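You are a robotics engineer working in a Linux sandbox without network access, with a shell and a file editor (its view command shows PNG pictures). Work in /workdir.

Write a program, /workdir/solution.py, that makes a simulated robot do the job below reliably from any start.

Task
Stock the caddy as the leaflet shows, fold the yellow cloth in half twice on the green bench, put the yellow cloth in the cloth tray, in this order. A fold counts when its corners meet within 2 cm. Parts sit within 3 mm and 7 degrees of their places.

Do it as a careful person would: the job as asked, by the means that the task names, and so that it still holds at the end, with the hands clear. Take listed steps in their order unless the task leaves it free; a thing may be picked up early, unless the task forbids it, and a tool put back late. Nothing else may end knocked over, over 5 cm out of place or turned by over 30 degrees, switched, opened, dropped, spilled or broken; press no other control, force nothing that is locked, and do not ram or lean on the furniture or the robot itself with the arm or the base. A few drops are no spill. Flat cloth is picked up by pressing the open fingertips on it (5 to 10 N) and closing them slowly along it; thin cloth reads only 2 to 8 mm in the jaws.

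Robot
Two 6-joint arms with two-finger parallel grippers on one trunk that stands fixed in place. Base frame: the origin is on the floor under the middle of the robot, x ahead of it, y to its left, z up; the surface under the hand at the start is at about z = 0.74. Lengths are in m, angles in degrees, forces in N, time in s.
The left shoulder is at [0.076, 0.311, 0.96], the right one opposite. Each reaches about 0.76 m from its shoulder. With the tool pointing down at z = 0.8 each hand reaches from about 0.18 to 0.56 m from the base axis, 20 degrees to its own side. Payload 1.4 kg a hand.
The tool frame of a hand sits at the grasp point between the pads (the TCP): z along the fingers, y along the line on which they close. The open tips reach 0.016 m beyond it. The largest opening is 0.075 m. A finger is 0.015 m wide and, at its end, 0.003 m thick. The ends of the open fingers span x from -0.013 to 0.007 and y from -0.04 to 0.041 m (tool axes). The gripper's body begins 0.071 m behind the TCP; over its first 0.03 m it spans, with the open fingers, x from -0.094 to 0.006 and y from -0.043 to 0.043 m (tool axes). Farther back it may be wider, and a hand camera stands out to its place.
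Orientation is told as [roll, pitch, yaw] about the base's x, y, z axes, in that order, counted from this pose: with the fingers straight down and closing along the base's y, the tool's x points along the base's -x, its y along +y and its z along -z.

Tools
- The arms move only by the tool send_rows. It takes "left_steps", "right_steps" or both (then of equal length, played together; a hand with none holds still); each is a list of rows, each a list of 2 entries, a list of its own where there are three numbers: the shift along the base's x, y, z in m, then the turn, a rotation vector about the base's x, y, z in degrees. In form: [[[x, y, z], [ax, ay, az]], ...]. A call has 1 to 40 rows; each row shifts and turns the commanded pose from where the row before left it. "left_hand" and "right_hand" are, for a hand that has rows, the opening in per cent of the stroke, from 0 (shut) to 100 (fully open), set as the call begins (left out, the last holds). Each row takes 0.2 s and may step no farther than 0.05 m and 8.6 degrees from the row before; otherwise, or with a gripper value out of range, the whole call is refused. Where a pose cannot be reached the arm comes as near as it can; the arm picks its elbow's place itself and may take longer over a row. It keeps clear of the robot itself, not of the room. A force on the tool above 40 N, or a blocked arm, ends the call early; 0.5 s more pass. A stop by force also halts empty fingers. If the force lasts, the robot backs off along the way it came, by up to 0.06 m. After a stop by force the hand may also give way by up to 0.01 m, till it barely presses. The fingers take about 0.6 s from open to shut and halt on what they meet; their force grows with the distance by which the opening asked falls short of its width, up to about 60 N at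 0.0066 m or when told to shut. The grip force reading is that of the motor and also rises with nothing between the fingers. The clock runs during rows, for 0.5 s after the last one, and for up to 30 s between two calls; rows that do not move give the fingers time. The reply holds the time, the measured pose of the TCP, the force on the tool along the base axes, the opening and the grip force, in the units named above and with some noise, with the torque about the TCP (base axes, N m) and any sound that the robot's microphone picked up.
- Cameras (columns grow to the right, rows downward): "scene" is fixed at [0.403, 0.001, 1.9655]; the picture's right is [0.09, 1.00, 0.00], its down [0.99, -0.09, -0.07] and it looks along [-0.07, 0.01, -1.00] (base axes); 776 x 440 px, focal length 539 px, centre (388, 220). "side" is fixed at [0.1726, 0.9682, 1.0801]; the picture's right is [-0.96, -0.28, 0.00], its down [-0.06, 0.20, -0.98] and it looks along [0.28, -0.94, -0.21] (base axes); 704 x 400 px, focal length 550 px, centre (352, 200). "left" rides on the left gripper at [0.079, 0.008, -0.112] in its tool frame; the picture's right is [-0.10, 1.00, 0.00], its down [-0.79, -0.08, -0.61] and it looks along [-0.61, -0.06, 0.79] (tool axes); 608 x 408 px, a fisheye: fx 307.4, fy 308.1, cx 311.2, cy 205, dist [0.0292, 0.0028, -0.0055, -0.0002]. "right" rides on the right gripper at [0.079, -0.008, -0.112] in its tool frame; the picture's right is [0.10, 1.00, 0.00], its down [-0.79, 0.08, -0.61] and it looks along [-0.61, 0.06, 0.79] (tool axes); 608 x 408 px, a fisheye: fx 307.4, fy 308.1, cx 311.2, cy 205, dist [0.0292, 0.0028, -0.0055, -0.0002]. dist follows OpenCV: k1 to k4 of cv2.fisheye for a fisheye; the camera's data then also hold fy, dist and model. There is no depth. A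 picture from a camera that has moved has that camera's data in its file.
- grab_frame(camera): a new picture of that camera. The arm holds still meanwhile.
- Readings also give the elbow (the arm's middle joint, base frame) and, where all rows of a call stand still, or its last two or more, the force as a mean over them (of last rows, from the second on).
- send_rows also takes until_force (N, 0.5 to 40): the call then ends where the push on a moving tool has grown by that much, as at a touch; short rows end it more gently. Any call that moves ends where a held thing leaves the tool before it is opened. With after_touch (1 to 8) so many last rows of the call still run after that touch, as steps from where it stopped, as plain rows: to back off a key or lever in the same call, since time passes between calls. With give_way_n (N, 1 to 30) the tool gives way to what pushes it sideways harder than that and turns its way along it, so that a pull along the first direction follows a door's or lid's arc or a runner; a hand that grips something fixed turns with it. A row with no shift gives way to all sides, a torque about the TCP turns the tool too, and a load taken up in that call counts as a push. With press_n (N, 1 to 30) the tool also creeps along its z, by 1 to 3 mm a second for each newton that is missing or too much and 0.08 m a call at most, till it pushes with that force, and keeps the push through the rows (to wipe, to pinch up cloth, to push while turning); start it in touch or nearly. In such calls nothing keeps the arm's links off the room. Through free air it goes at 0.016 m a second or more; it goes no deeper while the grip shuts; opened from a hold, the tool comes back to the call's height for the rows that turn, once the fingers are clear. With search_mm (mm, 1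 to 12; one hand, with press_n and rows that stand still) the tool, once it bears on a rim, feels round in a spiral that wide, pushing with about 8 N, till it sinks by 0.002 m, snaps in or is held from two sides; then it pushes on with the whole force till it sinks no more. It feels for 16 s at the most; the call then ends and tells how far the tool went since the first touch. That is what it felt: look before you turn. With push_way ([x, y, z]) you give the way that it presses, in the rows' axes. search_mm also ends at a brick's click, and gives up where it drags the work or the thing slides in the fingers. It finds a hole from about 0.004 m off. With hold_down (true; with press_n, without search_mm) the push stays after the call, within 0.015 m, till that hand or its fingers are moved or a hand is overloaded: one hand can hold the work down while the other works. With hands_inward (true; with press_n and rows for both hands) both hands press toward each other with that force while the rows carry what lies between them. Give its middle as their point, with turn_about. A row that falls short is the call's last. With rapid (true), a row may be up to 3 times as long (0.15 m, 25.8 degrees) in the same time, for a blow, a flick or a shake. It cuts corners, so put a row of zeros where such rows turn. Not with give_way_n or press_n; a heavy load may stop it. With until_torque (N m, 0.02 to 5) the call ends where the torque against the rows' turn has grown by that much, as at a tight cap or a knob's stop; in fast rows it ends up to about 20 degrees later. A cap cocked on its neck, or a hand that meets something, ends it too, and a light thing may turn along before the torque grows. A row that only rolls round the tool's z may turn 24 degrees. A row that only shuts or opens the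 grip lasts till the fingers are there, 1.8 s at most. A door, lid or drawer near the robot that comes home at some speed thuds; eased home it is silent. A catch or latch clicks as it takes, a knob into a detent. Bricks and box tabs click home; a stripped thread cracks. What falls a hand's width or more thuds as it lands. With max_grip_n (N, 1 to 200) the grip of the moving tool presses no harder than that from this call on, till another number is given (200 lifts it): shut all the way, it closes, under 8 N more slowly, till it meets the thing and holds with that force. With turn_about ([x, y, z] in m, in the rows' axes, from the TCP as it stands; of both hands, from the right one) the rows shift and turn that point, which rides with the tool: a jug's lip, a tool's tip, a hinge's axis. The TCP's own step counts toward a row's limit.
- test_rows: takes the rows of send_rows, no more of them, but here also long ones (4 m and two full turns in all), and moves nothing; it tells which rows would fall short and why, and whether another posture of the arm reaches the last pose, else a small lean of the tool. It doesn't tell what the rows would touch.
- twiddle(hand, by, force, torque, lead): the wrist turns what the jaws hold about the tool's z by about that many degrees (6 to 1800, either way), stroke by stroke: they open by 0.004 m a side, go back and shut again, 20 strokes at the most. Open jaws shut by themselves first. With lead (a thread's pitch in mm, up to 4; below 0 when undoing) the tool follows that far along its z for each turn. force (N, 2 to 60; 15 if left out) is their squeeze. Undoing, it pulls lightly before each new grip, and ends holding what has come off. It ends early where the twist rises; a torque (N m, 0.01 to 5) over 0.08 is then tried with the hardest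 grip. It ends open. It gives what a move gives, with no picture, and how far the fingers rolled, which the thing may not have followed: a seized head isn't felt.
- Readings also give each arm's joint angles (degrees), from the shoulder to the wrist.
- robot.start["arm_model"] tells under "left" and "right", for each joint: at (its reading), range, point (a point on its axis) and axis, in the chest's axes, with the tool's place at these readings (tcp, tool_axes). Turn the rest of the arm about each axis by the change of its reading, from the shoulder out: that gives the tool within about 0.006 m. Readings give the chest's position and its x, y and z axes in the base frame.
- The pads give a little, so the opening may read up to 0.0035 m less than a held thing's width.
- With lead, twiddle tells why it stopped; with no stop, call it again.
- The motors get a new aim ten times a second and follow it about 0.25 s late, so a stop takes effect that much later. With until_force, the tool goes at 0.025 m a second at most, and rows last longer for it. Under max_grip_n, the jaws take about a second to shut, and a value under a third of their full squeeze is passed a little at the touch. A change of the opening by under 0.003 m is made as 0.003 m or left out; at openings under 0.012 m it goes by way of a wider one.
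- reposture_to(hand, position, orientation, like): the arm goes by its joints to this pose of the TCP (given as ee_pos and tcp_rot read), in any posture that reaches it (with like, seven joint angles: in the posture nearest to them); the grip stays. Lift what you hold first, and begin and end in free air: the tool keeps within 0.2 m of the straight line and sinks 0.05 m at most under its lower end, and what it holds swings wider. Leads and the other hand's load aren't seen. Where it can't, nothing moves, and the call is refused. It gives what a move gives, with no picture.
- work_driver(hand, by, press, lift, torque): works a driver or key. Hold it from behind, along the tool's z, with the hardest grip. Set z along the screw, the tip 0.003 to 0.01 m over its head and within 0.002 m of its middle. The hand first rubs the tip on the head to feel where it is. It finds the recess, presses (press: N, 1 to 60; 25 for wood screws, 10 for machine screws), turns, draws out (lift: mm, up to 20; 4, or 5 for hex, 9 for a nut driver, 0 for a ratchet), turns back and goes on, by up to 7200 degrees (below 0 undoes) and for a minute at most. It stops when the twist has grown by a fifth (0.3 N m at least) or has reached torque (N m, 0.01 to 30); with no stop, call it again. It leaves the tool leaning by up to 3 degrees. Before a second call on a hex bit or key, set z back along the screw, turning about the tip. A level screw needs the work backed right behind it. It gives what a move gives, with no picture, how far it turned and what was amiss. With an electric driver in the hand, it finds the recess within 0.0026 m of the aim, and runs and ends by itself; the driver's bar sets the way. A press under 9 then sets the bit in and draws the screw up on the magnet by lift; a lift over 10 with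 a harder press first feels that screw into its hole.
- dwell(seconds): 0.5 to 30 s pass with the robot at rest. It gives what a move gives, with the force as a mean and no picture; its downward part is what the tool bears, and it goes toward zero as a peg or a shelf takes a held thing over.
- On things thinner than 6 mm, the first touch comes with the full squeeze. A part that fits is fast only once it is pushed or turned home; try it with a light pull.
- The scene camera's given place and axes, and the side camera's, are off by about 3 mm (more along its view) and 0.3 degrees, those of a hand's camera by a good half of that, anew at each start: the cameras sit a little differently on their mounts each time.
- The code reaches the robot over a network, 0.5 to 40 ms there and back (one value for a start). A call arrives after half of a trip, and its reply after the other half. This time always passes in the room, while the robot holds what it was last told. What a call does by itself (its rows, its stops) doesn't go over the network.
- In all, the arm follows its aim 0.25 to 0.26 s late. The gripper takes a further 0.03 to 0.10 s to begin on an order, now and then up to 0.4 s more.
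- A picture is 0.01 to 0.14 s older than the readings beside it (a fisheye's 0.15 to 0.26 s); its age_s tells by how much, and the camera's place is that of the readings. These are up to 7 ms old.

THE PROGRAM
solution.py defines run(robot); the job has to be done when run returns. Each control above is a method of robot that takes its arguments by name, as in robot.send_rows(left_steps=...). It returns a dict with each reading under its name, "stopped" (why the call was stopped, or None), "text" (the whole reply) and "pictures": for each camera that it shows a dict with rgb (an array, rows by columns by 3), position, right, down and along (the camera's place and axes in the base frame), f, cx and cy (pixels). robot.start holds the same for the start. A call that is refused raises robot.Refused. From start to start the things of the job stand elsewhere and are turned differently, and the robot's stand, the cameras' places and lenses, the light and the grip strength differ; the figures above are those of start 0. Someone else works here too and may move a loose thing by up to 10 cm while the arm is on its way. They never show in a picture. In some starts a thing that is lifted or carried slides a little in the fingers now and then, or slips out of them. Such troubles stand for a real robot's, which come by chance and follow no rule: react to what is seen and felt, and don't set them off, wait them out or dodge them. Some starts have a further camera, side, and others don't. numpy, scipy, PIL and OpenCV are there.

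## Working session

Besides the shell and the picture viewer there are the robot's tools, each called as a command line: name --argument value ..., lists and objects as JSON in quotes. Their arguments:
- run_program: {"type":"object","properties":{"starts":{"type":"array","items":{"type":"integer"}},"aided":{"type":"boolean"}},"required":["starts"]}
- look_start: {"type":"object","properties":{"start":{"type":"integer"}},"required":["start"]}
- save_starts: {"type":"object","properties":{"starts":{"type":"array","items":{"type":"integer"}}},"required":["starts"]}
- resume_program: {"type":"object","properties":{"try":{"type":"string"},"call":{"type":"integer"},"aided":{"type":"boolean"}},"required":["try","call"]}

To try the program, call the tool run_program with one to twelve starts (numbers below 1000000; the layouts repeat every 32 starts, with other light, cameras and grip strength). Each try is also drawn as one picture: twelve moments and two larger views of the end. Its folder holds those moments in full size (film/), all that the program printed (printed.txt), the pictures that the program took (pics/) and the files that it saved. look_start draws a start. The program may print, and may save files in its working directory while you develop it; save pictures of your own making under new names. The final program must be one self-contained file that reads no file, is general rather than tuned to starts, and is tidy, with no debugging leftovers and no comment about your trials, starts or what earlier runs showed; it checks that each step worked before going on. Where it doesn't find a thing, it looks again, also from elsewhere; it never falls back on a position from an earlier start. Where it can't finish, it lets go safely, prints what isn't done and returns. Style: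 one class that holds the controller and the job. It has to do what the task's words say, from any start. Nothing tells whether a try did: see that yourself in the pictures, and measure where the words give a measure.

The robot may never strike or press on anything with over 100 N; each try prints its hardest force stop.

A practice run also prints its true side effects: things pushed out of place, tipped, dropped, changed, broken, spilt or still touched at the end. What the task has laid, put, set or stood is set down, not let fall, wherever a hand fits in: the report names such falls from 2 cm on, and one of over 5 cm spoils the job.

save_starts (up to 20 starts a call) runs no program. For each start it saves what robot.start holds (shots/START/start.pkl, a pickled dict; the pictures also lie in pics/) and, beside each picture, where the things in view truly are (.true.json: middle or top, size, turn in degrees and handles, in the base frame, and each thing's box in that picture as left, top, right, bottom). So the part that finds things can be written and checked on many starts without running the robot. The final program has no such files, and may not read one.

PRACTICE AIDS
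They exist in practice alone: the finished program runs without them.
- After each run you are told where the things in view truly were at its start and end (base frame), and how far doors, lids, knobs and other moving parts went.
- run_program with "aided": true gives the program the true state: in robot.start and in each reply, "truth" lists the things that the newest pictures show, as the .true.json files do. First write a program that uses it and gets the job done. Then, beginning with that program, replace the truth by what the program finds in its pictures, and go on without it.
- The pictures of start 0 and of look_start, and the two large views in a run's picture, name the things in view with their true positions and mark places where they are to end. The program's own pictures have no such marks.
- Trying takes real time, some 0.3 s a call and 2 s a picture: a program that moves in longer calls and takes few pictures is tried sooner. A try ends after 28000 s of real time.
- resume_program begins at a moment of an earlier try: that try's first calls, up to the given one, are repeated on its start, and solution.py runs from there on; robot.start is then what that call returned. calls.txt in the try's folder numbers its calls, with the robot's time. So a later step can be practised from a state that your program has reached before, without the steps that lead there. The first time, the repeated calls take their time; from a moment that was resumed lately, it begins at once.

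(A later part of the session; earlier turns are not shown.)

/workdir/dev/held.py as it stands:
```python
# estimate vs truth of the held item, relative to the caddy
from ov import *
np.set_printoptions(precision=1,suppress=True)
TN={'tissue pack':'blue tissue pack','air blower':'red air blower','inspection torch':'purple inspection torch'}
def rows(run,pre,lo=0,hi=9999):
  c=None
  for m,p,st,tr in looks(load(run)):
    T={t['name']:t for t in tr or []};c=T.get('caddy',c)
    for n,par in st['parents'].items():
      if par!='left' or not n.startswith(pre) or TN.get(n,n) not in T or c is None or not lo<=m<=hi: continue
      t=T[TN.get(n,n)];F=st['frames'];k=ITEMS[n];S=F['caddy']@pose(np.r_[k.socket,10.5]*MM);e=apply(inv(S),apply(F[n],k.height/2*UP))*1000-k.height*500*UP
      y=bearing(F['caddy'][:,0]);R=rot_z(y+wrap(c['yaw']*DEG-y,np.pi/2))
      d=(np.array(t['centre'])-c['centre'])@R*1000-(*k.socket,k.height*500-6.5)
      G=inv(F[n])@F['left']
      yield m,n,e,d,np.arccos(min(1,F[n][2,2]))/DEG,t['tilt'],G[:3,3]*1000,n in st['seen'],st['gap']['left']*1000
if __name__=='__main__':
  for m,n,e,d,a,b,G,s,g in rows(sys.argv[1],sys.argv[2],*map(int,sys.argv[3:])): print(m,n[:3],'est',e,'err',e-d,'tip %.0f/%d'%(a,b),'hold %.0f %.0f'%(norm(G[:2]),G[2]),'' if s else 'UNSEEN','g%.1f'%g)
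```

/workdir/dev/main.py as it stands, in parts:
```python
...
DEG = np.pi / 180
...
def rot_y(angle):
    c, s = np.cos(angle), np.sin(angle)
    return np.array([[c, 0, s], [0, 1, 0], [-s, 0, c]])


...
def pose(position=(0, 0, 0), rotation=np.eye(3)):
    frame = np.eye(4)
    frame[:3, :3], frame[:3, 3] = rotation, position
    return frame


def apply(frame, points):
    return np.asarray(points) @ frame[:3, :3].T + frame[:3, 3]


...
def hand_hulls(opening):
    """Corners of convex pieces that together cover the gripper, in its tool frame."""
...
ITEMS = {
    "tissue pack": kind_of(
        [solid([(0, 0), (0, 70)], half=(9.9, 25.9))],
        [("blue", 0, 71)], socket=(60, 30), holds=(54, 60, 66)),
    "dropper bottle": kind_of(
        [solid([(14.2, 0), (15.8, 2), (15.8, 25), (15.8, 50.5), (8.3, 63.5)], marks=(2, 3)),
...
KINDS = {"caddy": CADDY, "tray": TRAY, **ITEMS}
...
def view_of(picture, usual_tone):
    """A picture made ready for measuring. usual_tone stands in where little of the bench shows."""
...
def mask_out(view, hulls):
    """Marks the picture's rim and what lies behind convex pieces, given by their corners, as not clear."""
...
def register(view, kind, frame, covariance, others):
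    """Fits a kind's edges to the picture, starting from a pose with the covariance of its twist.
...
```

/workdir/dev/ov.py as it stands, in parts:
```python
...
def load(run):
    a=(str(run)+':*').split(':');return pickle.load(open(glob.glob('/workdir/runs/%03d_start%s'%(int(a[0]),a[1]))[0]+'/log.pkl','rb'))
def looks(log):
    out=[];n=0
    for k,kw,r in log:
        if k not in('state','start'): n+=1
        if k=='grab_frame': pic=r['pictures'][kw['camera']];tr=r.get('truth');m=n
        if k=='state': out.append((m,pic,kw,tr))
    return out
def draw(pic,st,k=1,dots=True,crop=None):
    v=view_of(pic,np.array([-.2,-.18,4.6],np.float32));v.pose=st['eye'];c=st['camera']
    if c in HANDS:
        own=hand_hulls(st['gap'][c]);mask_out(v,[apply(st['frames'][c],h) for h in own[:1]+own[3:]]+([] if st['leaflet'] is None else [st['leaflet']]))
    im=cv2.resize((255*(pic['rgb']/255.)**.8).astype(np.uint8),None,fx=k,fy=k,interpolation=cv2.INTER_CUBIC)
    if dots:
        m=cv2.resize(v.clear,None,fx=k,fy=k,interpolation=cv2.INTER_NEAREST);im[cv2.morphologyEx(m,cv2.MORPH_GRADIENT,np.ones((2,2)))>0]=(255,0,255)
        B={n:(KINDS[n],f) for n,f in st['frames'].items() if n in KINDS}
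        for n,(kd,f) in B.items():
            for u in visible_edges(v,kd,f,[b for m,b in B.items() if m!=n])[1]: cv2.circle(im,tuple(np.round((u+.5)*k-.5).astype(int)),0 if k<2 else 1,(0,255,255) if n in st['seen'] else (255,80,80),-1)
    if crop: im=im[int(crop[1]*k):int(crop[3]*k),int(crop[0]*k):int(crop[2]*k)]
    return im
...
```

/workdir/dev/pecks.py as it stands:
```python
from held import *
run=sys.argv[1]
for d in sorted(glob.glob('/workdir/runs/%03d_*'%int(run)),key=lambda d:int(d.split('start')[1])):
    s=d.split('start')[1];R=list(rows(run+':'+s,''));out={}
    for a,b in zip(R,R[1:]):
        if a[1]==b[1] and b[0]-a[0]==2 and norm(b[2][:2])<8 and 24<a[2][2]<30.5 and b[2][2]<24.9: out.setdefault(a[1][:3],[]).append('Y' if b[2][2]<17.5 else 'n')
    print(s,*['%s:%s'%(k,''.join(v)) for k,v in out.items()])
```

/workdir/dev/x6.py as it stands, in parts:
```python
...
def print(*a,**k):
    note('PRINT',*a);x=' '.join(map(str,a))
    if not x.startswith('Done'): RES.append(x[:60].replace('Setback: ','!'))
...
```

```bash
cd /workdir/dev; python pecks.py 39; python held.py 39:7 tis 72 135; python held.py 39:5 tis 0 75
```

```text
2 tis:Y air:Y dro:n fin:Y ins:Y swa:nnY
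3 tis:Y air:Y dro:Y fin:Y ins:n swa:Y
5 tis:nnnnnnnnnnnnnnnnnnY dro:n air:Y fin:n swa:Y ins:nnnnnnnnnY
7 air:Y dro:Y tis:nnnnnnnnnnnnnnnn ins:nnnY swa:nnn fin:nnnnnnnY
8 tis:Y dro:nY air:nnnnnnY fin:Y swa:Y ins:nnnnnnnY
10 tis:nnnnnY dro:Y air:Y fin:Y ins:Y
13 tis:nnn dro:n air:YnYnYnnY fin:Y swa:Y ins:Y
17 tis:nnnY dro:Y air:Y fin:n swa:nnY ins:Y
19 air:n dro:Y tis:Y ins:Y swa:nn fin:n
27 air:nnnnnnn dro:Y tis:n ins:Y swa:Y fin:nnY
29 tis:nnY dro:Y air:nnY fin:Y swa:Y ins:Y
31 air:nnnnY tis:nnnnY dro:Y ins:Y swa:Y
73 tis est [-3.7  3.8 53.3] err [ 1.2  1.1 -2.2] tip 1/1 hold 0 53  g19.1
75 tis est [-1.  -0.9 39.8] err [ 0.4 -0.  -0.7] tip 0/0 hold 0 53  g19.1
77 tis est [ 0.3  0.7 30.6] err [ 1.4 -0.4 -0.9] tip 0/0 hold 0 53  g19.1
79 tis est [ 0.4 -0.2 26.2] err [ 0.5 -1.2 -1.3] tip 0/0 hold 0 53  g19.1
81 tis est [-1.2 -1.  21.9] err [ 1.1 -1.2 -1.6] tip 0/0 hold 0 53  g19.1
83 tis est [ 0.4  3.3 33.1] err [ 1.1 -0.8 -1.4] tip 1/1 hold 0 53  g19.1
85 tis est [ 0.4  0.2 30.5] err [ 1.5 -0.9 -1. ] tip 0/0 hold 0 53  g19.1
87 tis est [-0.6 -0.7 27.5] err [ 0.7 -0.8 -1. ] tip 0/0 hold 0 53  g19.1
89 tis est [-0.2 -0.9 21.7] err [ 1.  -1.  -1.8] tip 0/0 hold 0 53  g19.1
91 tis est [ 0.   0.5 36.8] err [ 1.1 -0.6 -0.7] tip 1/0 hold 0 53  g19.1
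93 tis est [-1.7  0.2 28.5] err [ 1.3 -1.2 -1. ] tip 0/0 hold 0 53  g19.1
95 tis est [-1.3 -1.8 27.4] err [ 1.1 -1.1 -1.1] tip 0/0 hold 0 53  g19.1
97 tis est [-0.7 -0.5 22.1] err [ 0.5 -0.6 -1.4] tip 0/0 hold 0 53  g19.1
99 tis est [ 0.   3.4 34. ] err [ 0.7 -0.7 -1.5] tip 1/1 hold 0 53  g19.1
101 tis est [ 0.2  3.3 28.2] err [ 0.9 -0.8 -1.3] tip 1/0 hold 0 53  g19.1
103 tis est [ 0.9  2.9 23.5] err [ 0.8 -0.  -1. ] tip 0/0 hold 0 53  g19.1
105 tis est [-0.3  0.8 22.1] err [ 0.6 -1.3 -1.4] tip 0/0 hold 0 53  g19.1
107 tis est [ 0.   2.7 35.5] err [ 0.8 -0.4 -1. ] tip 1/1 hold 0 53  g19.1
109 tis est [ 0.6  1.5 29.8] err [ 1.6 -0.6 -0.7] tip 1/0 hold 0 53  g19.1
111 tis est [ 1.7  1.  25.2] err [ 0.6 -0.8 -1.3] tip 0/0 hold 0 53  g19.1
113 tis est [ 1.9 -0.8 22.1] err [ 1.2 -0.6 -1.4] tip 0/0 hold 0 53  g19.1
115 tis est [-4.   2.9 35.6] err [ 0.8 -0.7 -0.9] tip 1/1 hold 0 53  g19.1
117 tis est [-4.5  0.6 31.9] err [ 0.6 -1.1 -0.6] tip 0/1 hold 0 53  g19.1
119 tis est [-4.4  1.5 28.1] err [ 0.6 -1.1 -1.4] tip 1/1 hold 0 53  g19.1
121 tis est [-3.5  1.5 22.2] err [ 1.4 -1.1 -1.3] tip 0/0 hold 0 52  g19.1
123 tis est [-1.4 -2.  38. ] err [ 1.1 -0.3 -0.5] tip 0/0 hold 0 52  g19.1
125 tis est [-1.4 -0.9 30.5] err [ 0.8 -1.2 -1. ] tip 1/0 hold 0 52  g19.1
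127 tis est [-1.4 -1.9 28.1] err [ 0.9 -1.2 -1.4] tip 0/0 hold 0 52  g19.1
129 tis est [-0.7 -2.4 22.2] err [ 0.8 -0.5 -1.3] tip 0/0 hold 0 52  g19.1
131 tis est [-0.3  7.4 31.8] err [ 0.8 -0.7 -0.7] tip 2/1 hold 0 52  g19.1
133 tis est [-0.3  2.8 30.1] err [ 1.5 -0.4 -0.4] tip 0/0 hold 0 52  g19.1
135 tis est [-0.1  4.2 23.5] err [ 1.6 -0.1 -1. ] tip 0/0 hold 0 52  g19.1
32 tis est [-163.4  209.3  -10.8] err [ 0.6  2.1 -0.3] tip 0/0 hold 0 53  g19.2
34 tis est [-162.7  211.    20. ] err [0.  2.1 0.5] tip 1/0 hold 0 53  g19.2
36 tis est [-2.3  4.  44.2] err [2.1 0.1 2.7] tip 2/2 hold 0 53  g19.2
38 tis est [-1.8  2.8 34.1] err [1.5 0.9 0.6] tip 1/1 hold 0 53  g19.2
40 tis est [ 2.2 -1.  35.1] err [1.6 0.2 0.6] tip 1/1 hold 0 53  g19.2
42 tis est [ 0.5 -0.1 24.4] err [2.1 0.6 0.9] tip 0/1 hold 0 53  g19.1
44 tis est [-0.7 -0.4 23.8] err [ 1.7 -0.3  0.3] tip 0/0 hold 0 53  g19.2
46 tis est [ 1.7 -1.6 49.8] err [ 2.6 -0.2  1.3] tip 1/1 hold 0 53  g19.2
48 tis est [-0.2  0.7 32.1] err [1.6 0.  0.6] tip 0/1 hold 0 53  g19.2
50 tis est [-0.  -0.2 28.3] err [ 1.8 -0.8  0.8] tip 0/0 hold 0 53  g19.2
52 tis est [ 0.5 -0.7 23.7] err [ 1.5 -0.7  0.2] tip 1/1 hold 0 53  g19.2
54 tis est [-2.6 -0.4 35.1] err [ 2.  -0.7  0.6] tip 1/1 hold 0 53  g19.2
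56 tis est [-1.9 -1.1 30.7] err [ 1.9 -0.7  0.2] tip 1/1 hold 0 53  g19.2
58 tis est [-0.3 -1.1 25.4] err [2.  0.5 0.9] tip 0/1 hold 0 53  g19.2
60 tis est [ 1.4 -4.7 23. ] err [ 1.9 -0.5 -0.5] tip 1/1 hold 0 53  g19.1
62 tis est [-1.5  4.1 35.2] err [2.  0.8 0.7] tip 1/1 hold 0 53  g19.1
64 tis est [-1.4  3.7 28.7] err [2.1 0.4 1.2] tip 1/1 hold 0 53  g19.1
66 tis est [-0.6  2.8 24.2] err [2.1 0.2 0.7] tip 0/1 hold 0 53  g19.1
68 tis est [ 0.7  1.1 23.8] err [ 1.9 -0.3  0.3] tip 0/0 hold 0 53  g19.2
70 tis est [-0.3  1.6 35.3] err [2.3 0.3 0.8] tip 0/1 hold 0 53  g19.2
72 tis est [ 1.2 -0.3 32.8] err [ 3.  -0.9  1.3] tip 0/0 hold 0 53  g19.2
74 tis est [-0.6  1.5 24.4] err [2.  0.2 0.9] tip 1/1 hold 0 53  g19.2
```

```bash
cd /workdir/dev; python held.py 39:7 ins | head -24; grep -n "route insp" ../runs/039_start7/log.txt | head
```

```text
277 ins est [185.1 294.5 -10.2] err [0.1 2.2 0.3] tip 1/0 hold 2 57  g20.7
279 ins est [184.  297.9  19.5] err [ 0.5  2.4 -0. ] tip 1/0 hold 2 57  g20.7
281 ins est [-1.3 -2.6 53.1] err [-0.9 -2.8 -0.4] tip 0/1 hold 2 57  g20.2
283 ins est [-1.2  1.1 33.3] err [-1.2 -2.1 -1.2] tip 1/1 hold 2 57  g20.2
285 ins est [-1.  -2.3 32.7] err [-0.5 -1.5 -1.8] tip 0/1 hold 2 57  g20.2
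287 ins est [-0.1  1.1 22.3] err [-1.2 -2.9 -1.2] tip 1/1 hold 2 57  g20.2
289 ins est [-2.8 -7.1 20.6] err [-3.2 -6.2 -1.9] tip 1/8 hold 2 57  g20.2
291 ins est [ 1.8  1.  33.2] err [-2.7 -5.6 -1.3] tip 1/10 hold 2 57  g20.2
293 ins est [ 0.8 -0.1 29.2] err [-2.7 -5.8 -0.3] tip 1/10 hold 2 57  g20.2
295 ins est [ 0.1 -0.8 21.9] err [-3.1 -5.5 -1.6] tip 0/9 hold 2 57  g20.2
297 ins est [-4.2 -7.9 20.2] err [-4.8 -7.9 -2.3] tip 2/13 hold 2 57 UNSEEN g20.2
299 ins est [ 0.5  4.  25.8] err [-4.8 -7.5 -2.7] tip 2/16 hold 2 57 UNSEEN g20.2
301 ins est [ 0.5  1.8 26.5] err [-4.4 -7.7 -2. ] tip 1/15 hold 2 57 UNSEEN g20.2
303 ins est [ 0.1 -0.7 27.3] err [-4.5 -7.3 -2.2] tip 1/15 hold 2 57 UNSEEN g20.2
305 ins est [-0.6 -5.9 21.4] err [-4.4 -7.6 -2.1] tip 1/14 hold 2 57 UNSEEN g20.2
307 ins est [ 2.2  3.2 30. ] err [-3.9 -7.2 -2.5] tip 1/16 hold 2 57 UNSEEN g20.2
309 ins est [ 1.  -3.  30.9] err [-4.2 -7.5 -2.6] tip 0/14 hold 2 57 UNSEEN g20.2
311 ins est [ 1.5  2.6 22. ] err [-4.6 -7.8 -2.5] tip 1/15 hold 2 57 UNSEEN g20.2
313 ins est [-1.9 -5.7 20.7] err [-5.  -9.4 -2.8] tip 2/18 hold 2 57 UNSEEN g20.2
315 ins est [ 1.6  1.2 33.4] err [-5.5 -9.1 -3.1] tip 1/20 hold 2 57 UNSEEN g20.2
317 ins est [ 2.3 -5.6 33.5] err [-4.8 -8.8 -3. ] tip 1/19 hold 2 57 UNSEEN g20.2
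319 ins est [ 1.8 -1.9 28.1] err [-4.9 -9.2 -3.4] tip 0/20 hold 2 57 UNSEEN g20.2
321 ins est [ 0.4 -5.1 21.1] err [-4.8 -9.6 -3.4] tip 1/19 hold 2 57 UNSEEN g20.2
323 ins est [ 0.6  2.3 32.1] err [-4.6 -9.2 -3.4] tip 1/21 hold 2 57 UNSEEN g20.2
251:[266 284] == route inspection torch tilt 28 None 0.4s
```

```bash
cd /workdir/dev; python ov.py 39:7 "[281,287,289,299]" "k=2,crop=(170,60,470,300)"; sed -n 262,290p ../runs/039_start7/log.txt | grep -E "look|SLID" | cut -c1-170; cat ../src/b_vision.py | sed -n 1,215p
```

```text
[285 308] look left 1.6s cad 0.72/0.71/1.4; air 0.83/0.83/1.7; ins 0.86/0.63/1.3
[287 309] look left 1.9s cad 0.69/0.68/1.0; air 0.83/0.83/2.1; ins 0.80/0.59/0.4
[289 311] look left 2.4s cad 0.68/0.66/1.2; air 0.78/0.78/2.0; ins 0.65/0.43/2.2
[291 313] look left 1.9s cad 0.69/0.67/0.8; air 0.85/0.84/2.0; ins 0.64/0.41/2.0
[293 315] look left 1.9s cad 0.69/0.66/1.1; air 0.83/0.83/2.1; ins 0.58/0.36/1.8
[295 316] look left 2.0s cad 0.68/0.64/0.5; air 0.83/0.83/1.5; ins 0.65/0.42/1.8
[297 318] look left 2.0s cad 0.68/0.65/1.0; air 0.79/0.79/1.1; ins! 0.53/0.31/2.6
[299 321] look left 1.9s cad 0.68/0.64/1.4; air 0.87/0.86/1.3; ins! 0.52/0.25/2.8
[301 322] look left 2.1s cad 0.67/0.63/0.5; air 0.85/0.85/1.3; ins! 0.50/0.25/2.8
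[303 324] look left 2.1s cad 0.67/0.62/1.1; air 0.85/0.85/1.5; ins! 0.54/0.27/3.4
[305 326] look left 2.0s cad 0.67/0.63/1.0; air 0.80/0.80/1.6; ins! 0.48/0.27/2.2
[307 328] look left 2.5s cad 0.65/0.62/0.7; air 0.85/0.84/1.9; ins! 0.53/0.24/3.0
[309 330] look left 1.9s cad 0.69/0.66/0.8; air 0.85/0.85/1.3; ins! 0.47/0.25/2.1
[311 332] look left 2.0s cad 0.68/0.63/0.8; dro 0.62/0.57/1.1; air 0.86/0.85/1.0; ins! 0.56/0.28/2.8


# ---------------------------------------------------------------- pictures

# A tone is (log red/green, log blue/green, log brightness), each less that of the bench. A colour is
# a streak in the first two, from its pale end to its deep one, with a width and a range of brightness.
COLOURS = {
    "bench": ((0, 0), (0, 0), 0.07, -0.8, 0.35), "grey": ((0.2, 0.11), (0.25, 0.21), 0.07, -1.5, 1.3),
    "white": ((0.2, 0.11), (0.23, 0.2), 0.1, 0.2, 1.5), "label": ((0.19, 0.07), (0.13, 0.31), 0.09, -0.8, 0.4),
    "black": ((0.07, 0.04), (0.25, 0.11), 0.17, -3, -0.65), "murky": ((0.02, -0.04), (0.42, -0.19), 0.12, -1.9, -0.6),
    "brown": ((0.35, -0.04), (0.74, -0.34), 0.13, -2, -0.45), "yellow": ((0.32, -0.42), (0.34, -0.9), 0.17, -1, 0.7),
    "orange": ((0.7, -0.28), (0.9, -1.0), 0.14, -0.9, 0.6), "red": ((0.72, -0.02), (1.27, -0.16), 0.15, -1.8, 0.1),
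    "purple": ((0.16, 0.3), (0.54, 0.81), 0.11, -1.6, -0.3), "blue": ((-0.06, 0.45), (-0.38, 0.91), 0.17, -1.5, 0.4),
    "green": ((-0.22, -0.14), (-0.58, -0.39), 0.11, -1.2, 0.3),
}


def likeness(tones, colour, shade=0.0):
    """How well tones match a colour, from 0 to 1. shade is how much darker it may be than in the open."""
    pale, deep, width, darkest, brightest = COLOURS[colour]
    red, blue, light = tones[..., 0] - pale[0], tones[..., 1] - pale[1], tones[..., 2]
    dr, db = deep[0] - pale[0], deep[1] - pale[1]
    depth = np.clip((red * dr + blue * db) / (dr ** 2 + db ** 2 + 1e-9), 0, 1)
    aside = np.maximum(np.hypot(red - depth * dr, blue - depth * db) - width, 0)
    return np.exp(-((aside / 0.04) ** 2 + ((light - np.clip(light, darkest - shade, brightest)) / 0.15) ** 2) / 2)


def camera_pose(picture):
    return pose(picture["position"], Rotation.from_matrix(
        np.array([picture["right"], picture["down"], picture["along"]]).T).as_matrix())


def view_of(picture, usual_tone):
    """A picture made ready for measuring. usual_tone stands in where little of the bench shows."""
    rgb = picture["rgb"].astype(np.float32)
    logs = np.log(cv2.GaussianBlur(rgb, (0, 0), 0.8) + 8)
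    tones = np.dstack([logs[..., 0] - logs[..., 1], logs[..., 2] - logs[..., 1], logs.mean(2)])
    bench = (tones[..., 0] < -0.1) & (tones[..., 0] > -0.42) & (tones[..., 1] < 0.02) & (tones[..., 2] > 3.5)
    tone = np.median(tones[bench], 0) if bench.sum() > 4000 else usual_tone
    tones -= tone
    weight, light = (cv2.blur(cv2.blur(layer.astype(np.float32), (61, 61)), (61, 61))
                     for layer in (bench, bench * tones[..., 2]))
    tones[..., 2] -= light / (weight + 0.01)
    return Bag(image=cv2.GaussianBlur(np.log(rgb + 20), (0, 0), 0.6), tones=tones, tone=tone,
               clear=np.ones(bench.shape, np.uint8), pose=camera_pose(picture), shade=0.0,
               focal=np.array([picture["f"], picture.get("fy", picture["f"])]),
               centre=np.array([picture["cx"], picture["cy"]]),
               fisheye=np.array(picture["dist"]) if picture.get("model") == "fisheye" else None)


def pixels(view, points):
    """Where points, given in the camera's axes, show in its picture."""
    if view.fisheye is None:
        return points[..., :2] / np.maximum(points[..., 2:], 1e-3) * view.focal + view.centre
    aside = np.maximum(np.hypot(points[..., 0], points[..., 1]), 1e-9)
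    angle = np.minimum(np.arctan2(aside, points[..., 2]), 1.5)
    bent = angle * np.polyval([*view.fisheye[::-1], 1], angle ** 2)
    return points[..., :2] * (bent / aside)[..., None] * view.focal + view.centre


def project(view, points):
    return pixels(view, apply(inv(view.pose), points))


def sample(image, spots):
    """The image's values at pixel positions of any shape; zero outside it."""
    flat = spots.reshape(-1, 2).astype(np.float32)
    padded = np.resize(flat, (len(flat) // 1024 + 1, 1024, 2)) if len(flat) else np.zeros((1, 1024, 2), np.float32)
    values = cv2.remap(image, padded, None, cv2.INTER_LINEAR).reshape(-1, *image.shape[2:])
    return values[:len(flat)].reshape(spots.shape[:-1] + image.shape[2:])


def mask_out(view, hulls):
    """Marks the picture's rim and what lies behind convex pieces, given by their corners, as not clear."""
    for corners in hulls:
        points = corners[:, None] + np.linspace(0, 1, 7)[:, None, None, None] * (corners - corners[:, None])
        points = apply(inv(view.pose), points.reshape(-1, 3))
        points = points[unit(points)[:, 2] > 0.3]
        if len(points):
            cv2.fillConvexPoly(view.clear, cv2.convexHull(pixels(view, points).astype(np.int32)), 0)
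    if view.fisheye is not None:
        view.clear &= cv2.circle(np.zeros_like(view.clear), tuple(int(c) for c in view.centre), 340, 1, -1)
    view.clear = cv2.erode(view.clear, np.ones((9, 9), np.uint8), borderValue=0)


def colour_support(view, kind, points, normals, shifts=0, seen=True):
    """How well the colours agree with a kind whose skin lies at points, which may hold many placings."""
    spots = project(view, points) + shifts
    weights = np.maximum((unit(view.pose[:3, 3] - points) * normals).sum(-1) - 0.15, 0) * seen
    total = weights.sum(-1) + 1e-6
    weights = weights * sample(view.clear, spots)
    tones = sample(view.tones, spots)
    matches, shares = [], []
    for colour, band in kind.bands:
        area = weights[..., band].sum(-1)
        matches.append((weights[..., band] * likeness(tones[..., band, :], colour, view.shade)).sum(-1) / (area + 1e-6))
        shares.append(np.minimum(area / total, 0.15) + 1e-6)
    logs = (np.log(np.array(matches) + 0.1) * shares).sum(0) / np.sum(shares, 0)
    return (np.exp(logs) - 0.1) * np.minimum(weights.sum(-1) / total / 0.3, 1)


def contrast(change):
    """The size of a change in the log image, counting colour more than brightness."""
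    light = change.mean(-1, keepdims=True)
    return np.sqrt(light[..., 0] ** 2 + 3 * ((change - light) ** 2).sum(-1))


def firmness(slope):
    return slope ** 2 / (slope ** 2 + 0.04 ** 2)


def visible_edges(view, kind, frame, others):
    """The visible edge points in the kind's frame, their pixels, their normals there, and the share in view."""
    eye = view.pose[:3, 3]
    step = 4 * norm(eye - apply(frame, kind.middle)) / view.focal[0]
    points, directions = edges(kind.shape, apply(inv(frame), eye), max(step, kind.reach / 25))
    own = ~hidden(apply(frame, points), eye, [(kind, frame)])
    points, directions = points[own], directions[own]
    spots = project(view, apply(frame, points))
    along = unit(project(view, apply(frame, points + 1e-4 * directions)) - spots)
    keep = sample(view.clear, spots) > 0
    keep[keep] = ~hidden(apply(frame, points[keep]), eye, others)
    return points[keep], spots[keep], along[keep, ::-1] * (-1, 1), keep.sum() / max(len(keep), 1)


def nearest_edges(offsets, slopes, expected, spread):
    """On each profile across an edge, the firm step nearest to where it is expected, and its weight."""
    peaks = (slopes[:, 1:-1] >= slopes[:, :-2]) & (slopes[:, 1:-1] > slopes[:, 2:])
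    merit = peaks * firmness(slopes[:, 1:-1]) * np.exp(-0.5 * ((offsets[1:-1] - expected[:, None]) / spread) ** 2)
    row, best = np.arange(len(slopes)), merit.argmax(1)
    before, top, after = (slopes[row, best + k] for k in range(3))
    fine = np.clip(0.25 * (before - after) / np.minimum(before - 2 * top + after, -1e-9), -0.25, 0.25)
    return offsets[best + 1] + fine, merit[row, best]


def best_shift(view, kind, frame, spots, normals, radius):
    """The shift in the picture, within a radius, at which a kind's edges and colours agree best."""
    span = np.arange(-radius, radius + 0.1, max(1.0, radius / 24))
    shifts = lattice(span, span)
    shifts = shifts[norm(shifts, axis=1) <= radius, None]
    few = slice(None, None, len(spots) // 150 + 1)
    at, across = spots[few] + shifts, normals[few]
    support = firmness(contrast(sample(view.image, at + across) - sample(view.image, at - across)) / 2)
    merit = (support * sample(view.clear, at)).mean(1) * (1 - 0.2 * (norm(shifts[:, 0], axis=1) / radius) ** 2)
    likely = np.argsort(-merit)[:150]
    colours = colour_support(view, kind, apply(frame, kind.points), kind.normals @ frame[:3, :3].T, shifts[likely])
    return shifts[likely[np.argmax(merit[likely] * (0.3 + colours))], 0]


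def register(view, kind, frame, covariance, others):
    """Fits a kind's edges to the picture, starting from a pose with the covariance of its twist.

    Gives None if too little of it would show; else the twist found, its covariance, the share
    of the thing that is in view, and how well its edges and colours agree with the picture.
    """
    twist, information, offsets = np.zeros(6), inv(covariance), np.arange(-7, 7.1, 0.5)
    for stage, spread in enumerate((None, 2.5, 1.6, 1.0)):
        placed = frame @ nudge(twist)
        points, spots, normals, share = visible_edges(view, kind, placed, others)
        if len(points) < (10 if share > 0.15 else 30):
            return None
        moved = [project(view, apply(frame @ nudge(twist + step), points)) for step in 1e-5 * np.eye(6)]
        jacobian = np.stack([((there - spots) * normals).sum(1) / 1e-5 for there in moved], 1)
        if stage == 0:
            radius = 3.5 * np.sqrt(np.percentile(((jacobian @ covariance) * jacobian).sum(1), 80))
            if radius > 3:
                shift = best_shift(view, kind, placed, spots, normals, min(radius, 60))
                weighted = jacobian.T / len(points)
                twist = np.linalg.solve(information + weighted @ jacobian, weighted @ (normals @ shift))
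            continue
        line = spots[:, None] + np.arange(-7.5, 7.6, 0.5)[:, None] * normals[:, None]
        beside = normals[:, None, ::-1] * (-1, 1)
        profile = sum(sample(view.image, line + k * beside) for k in (-1.5, 0, 1.5)) / 3
        slopes, start = contrast(profile[:, 2:] - profile[:, :-2]), twist
        for _ in range(3):
            found, weights = nearest_edges(offsets, slopes, jacobian @ (twist - start), spread)
            weighted = jacobian.T * weights
            posterior = inv(information + weighted @ jacobian)
            twist = posterior @ weighted @ (found + jacobian @ start)
    placed = frame @ nudge(twist)
    points = apply(placed, kind.points)
    colours = colour_support(view, kind, points, kind.normals @ placed[:3, :3].T,
                             seen=~hidden(points, view.pose[:3, 3], others))
    return Bag(twist=twist, covariance=posterior, pose=placed, share=share, edges=weights.mean(),
               quality=weights.mean() * np.sqrt(max(colours, 0)), surprise=np.sqrt(twist @ information @ twist))


def convincing(fit, least=0.33):
    return fit is not None and fit.edges > 0.42 and fit.quality > least


def resting(kind, lying):
    """A kind's poses on the bench about the vertical through its middle: upright, or on its side."""
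    if not lying:
        yaws = [0] if kind.round else np.arange(0, 90 if kind is TRAY else 180, 7.5) * DEG
        return [pose(TABLE * UP, rot_z(yaw)) for yaw in yaws]
    return [pose((TABLE + kind.half[0]) * UP, rot_z(yaw) @ rot_y(np.pi / 2)) @ pose(-kind.middle[2] * UP)
            for yaw in np.arange(0, 360, 12) * DEG]


def resting_doubt(frame, shift, yaw, tipping=0.2 * DEG):
    """The covariance of the twist of a thing that rests on the bench, but only roughly at this pose."""
    axes = np.kron(np.eye(2), frame[:3, :3])
    return axes.T @ np.diag(np.square([shift, shift, 0.08 * tipping, tipping, tipping, yaw])) @ axes


def on_bench(view, points):
    """The share of the clear ones among points, along their last axis but one, that show bench or cloth."""
    spots = project(view, points)
    clear, tones = sample(view.clear, spots), sample(view.tones, spots)
    return (clear * np.maximum(likeness(tones, "bench"), likeness(tones, "yellow"))).sum(-1) / (clear.sum(-1) + 1)


def detect(view, kind, places, others, lying=False):
    """The best convincing fit of a kind that rests on the bench near any of the places, or None."""
```

View /workdir/v/a.png

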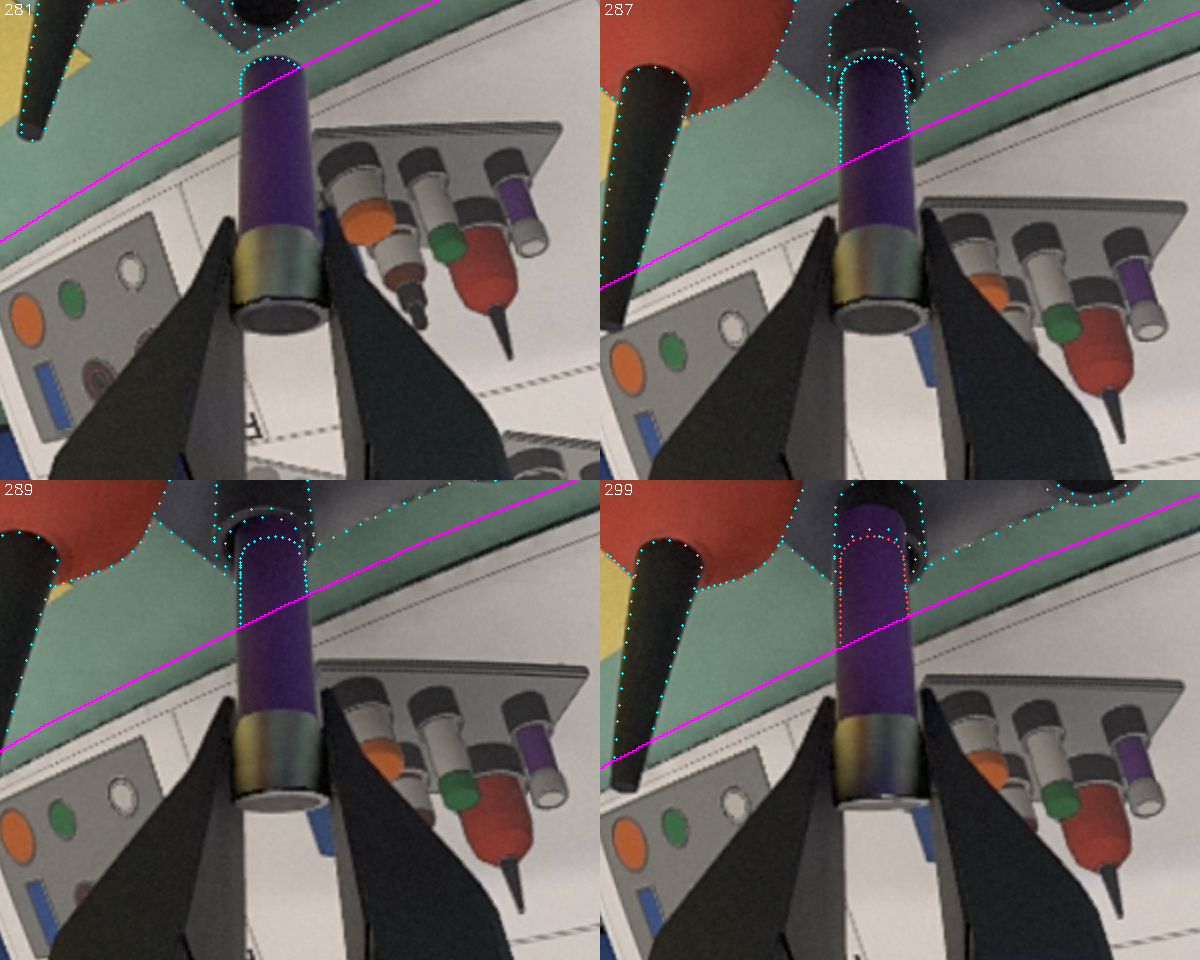

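```bash
cd /workdir/dev; sed -i "s/+(\[\] if st\['leaflet'\] is None else \[st\['leaflet'\]\]))/)/" ov.py; cat > sw.py <<'E'
from ov import *
np.set_printoptions(precision=1,suppress=True,linewidth=200)
L={m:(p,st) for m,p,st,tr in looks(load(sys.argv[1]))};name=[n for n in ITEMS if n.startswith(sys.argv[2])][0];kind=ITEMS[name]
for m in eval(sys.argv[3]):
    pic,st=L[m];v=view_of(pic,np.array([-.2,-.18,4.6],np.float32));v.pose=st['eye'];v.shade=.8
    own=hand_hulls(st['gap']['left']);mask_out(v,[apply(st['frames']['left'],h) for h in own[:1]+own[3:]])
    F=st['frames'];tool,frame=F['left'],F[name];others=[(KINDS[n],f) for n,f in F.items() if n in KINDS and n!=name]
    g=inv(frame)@tool;print(m,'tcp in item',g[:3,3]*1000)
    for swing in(0,7,-7,13,-13,26,-26):
        f0=tool@pose(rotation=rot_y(swing*DEG))@inv(tool)@frame;g=inv(f0)@tool;h=g[:3,1]*6*DEG
        tw=np.array([np.r_[np.cross(g[:3,3],h),h],np.r_[0,0,1e-3,0,0,0]]);cov=tw.T@tw+np.diag([.5e-3]*3+[.3*DEG]*3)**2
        f=register(v,kind,f0,cov,others)
        print('  ',swing,f and ('%.2f %.2f %.1f'%(f.edges,f.quality,f.surprise),'tilt %.1f'%(np.arccos(f.pose[2,2])/DEG),(apply(inv(f.pose),tool[:3,3])*1000).round(1)))
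E
python sw.py 39:7 ins "[287,289,299]"
```

```text
287 tcp in item [-1.6 -1.3 57.4]
   0 ('0.78 0.58 0.7', 'tilt 1.4', array([-1.3, -1.1, 57. ]))
   7 ('0.68 0.50 1.0', 'tilt 5.0', array([-1.3, -1.4, 57. ]))
   -7 ('0.76 0.57 0.8', 'tilt 2.9', array([-1.9, -1.4, 57.1]))
   13 ('0.57 0.39 1.7', 'tilt 9.6', array([-1.3, -1.8, 58.2]))
   -13 ('0.68 0.52 1.3', 'tilt 6.5', array([-1.9, -1.3, 57. ]))
   26 ('0.53 0.31 2.3', 'tilt 23.9', array([-1.1, -1.5, 59.6]))
   -26 ('0.49 0.34 1.0', 'tilt 25.5', array([-1.4, -1.1, 58. ]))
289 tcp in item [-1.7 -1.3 57.3]
   0 ('0.72 0.46 1.1', 'tilt 2.5', array([-1.8, -1. , 56.6]))
   7 ('0.79 0.50 1.5', 'tilt 7.8', array([-1.2, -0.7, 56.7]))
   -7 ('0.64 0.41 1.9', 'tilt 0.4', array([-2.1, -1.2, 56.8]))
   13 ('0.77 0.49 1.4', 'tilt 8.0', array([-1.3, -0.8, 56.7]))
   -13 ('0.47 0.32 0.8', 'tilt 11.2', array([-1.8, -1.3, 58.1]))
   26 ('0.53 0.32 1.9', 'tilt 26.1', array([-1.6, -1.5, 59.3]))
   -26 ('0.46 0.32 0.9', 'tilt 28.3', array([-1.9, -1.6, 56.8]))
299 tcp in item [-1.7 -1.2 57. ]
   0 ('0.68 0.28 1.7', 'tilt 9.2', array([-1.8, -1. , 56.4]))
   7 ('0.70 0.29 0.9', 'tilt 10.1', array([-1.7, -0.9, 56.3]))
   -7 ('0.48 0.26 1.2', 'tilt 4.8', array([-1.5, -1.2, 58.2]))
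   13 ('0.76 0.28 1.2', 'tilt 16.3', array([-1.6, -1. , 56.9]))
   -13 ('0.49 0.27 1.5', 'tilt 10.8', array([-1.6, -1.4, 58.7]))
   26 ('0.56 0.28 2.0', 'tilt 27.0', array([-1.3, -1.3, 58.2]))
   -26 ('0.40 0.24 2.3', 'tilt 24.6', array([-2.3, -1.6, 54.8]))
```

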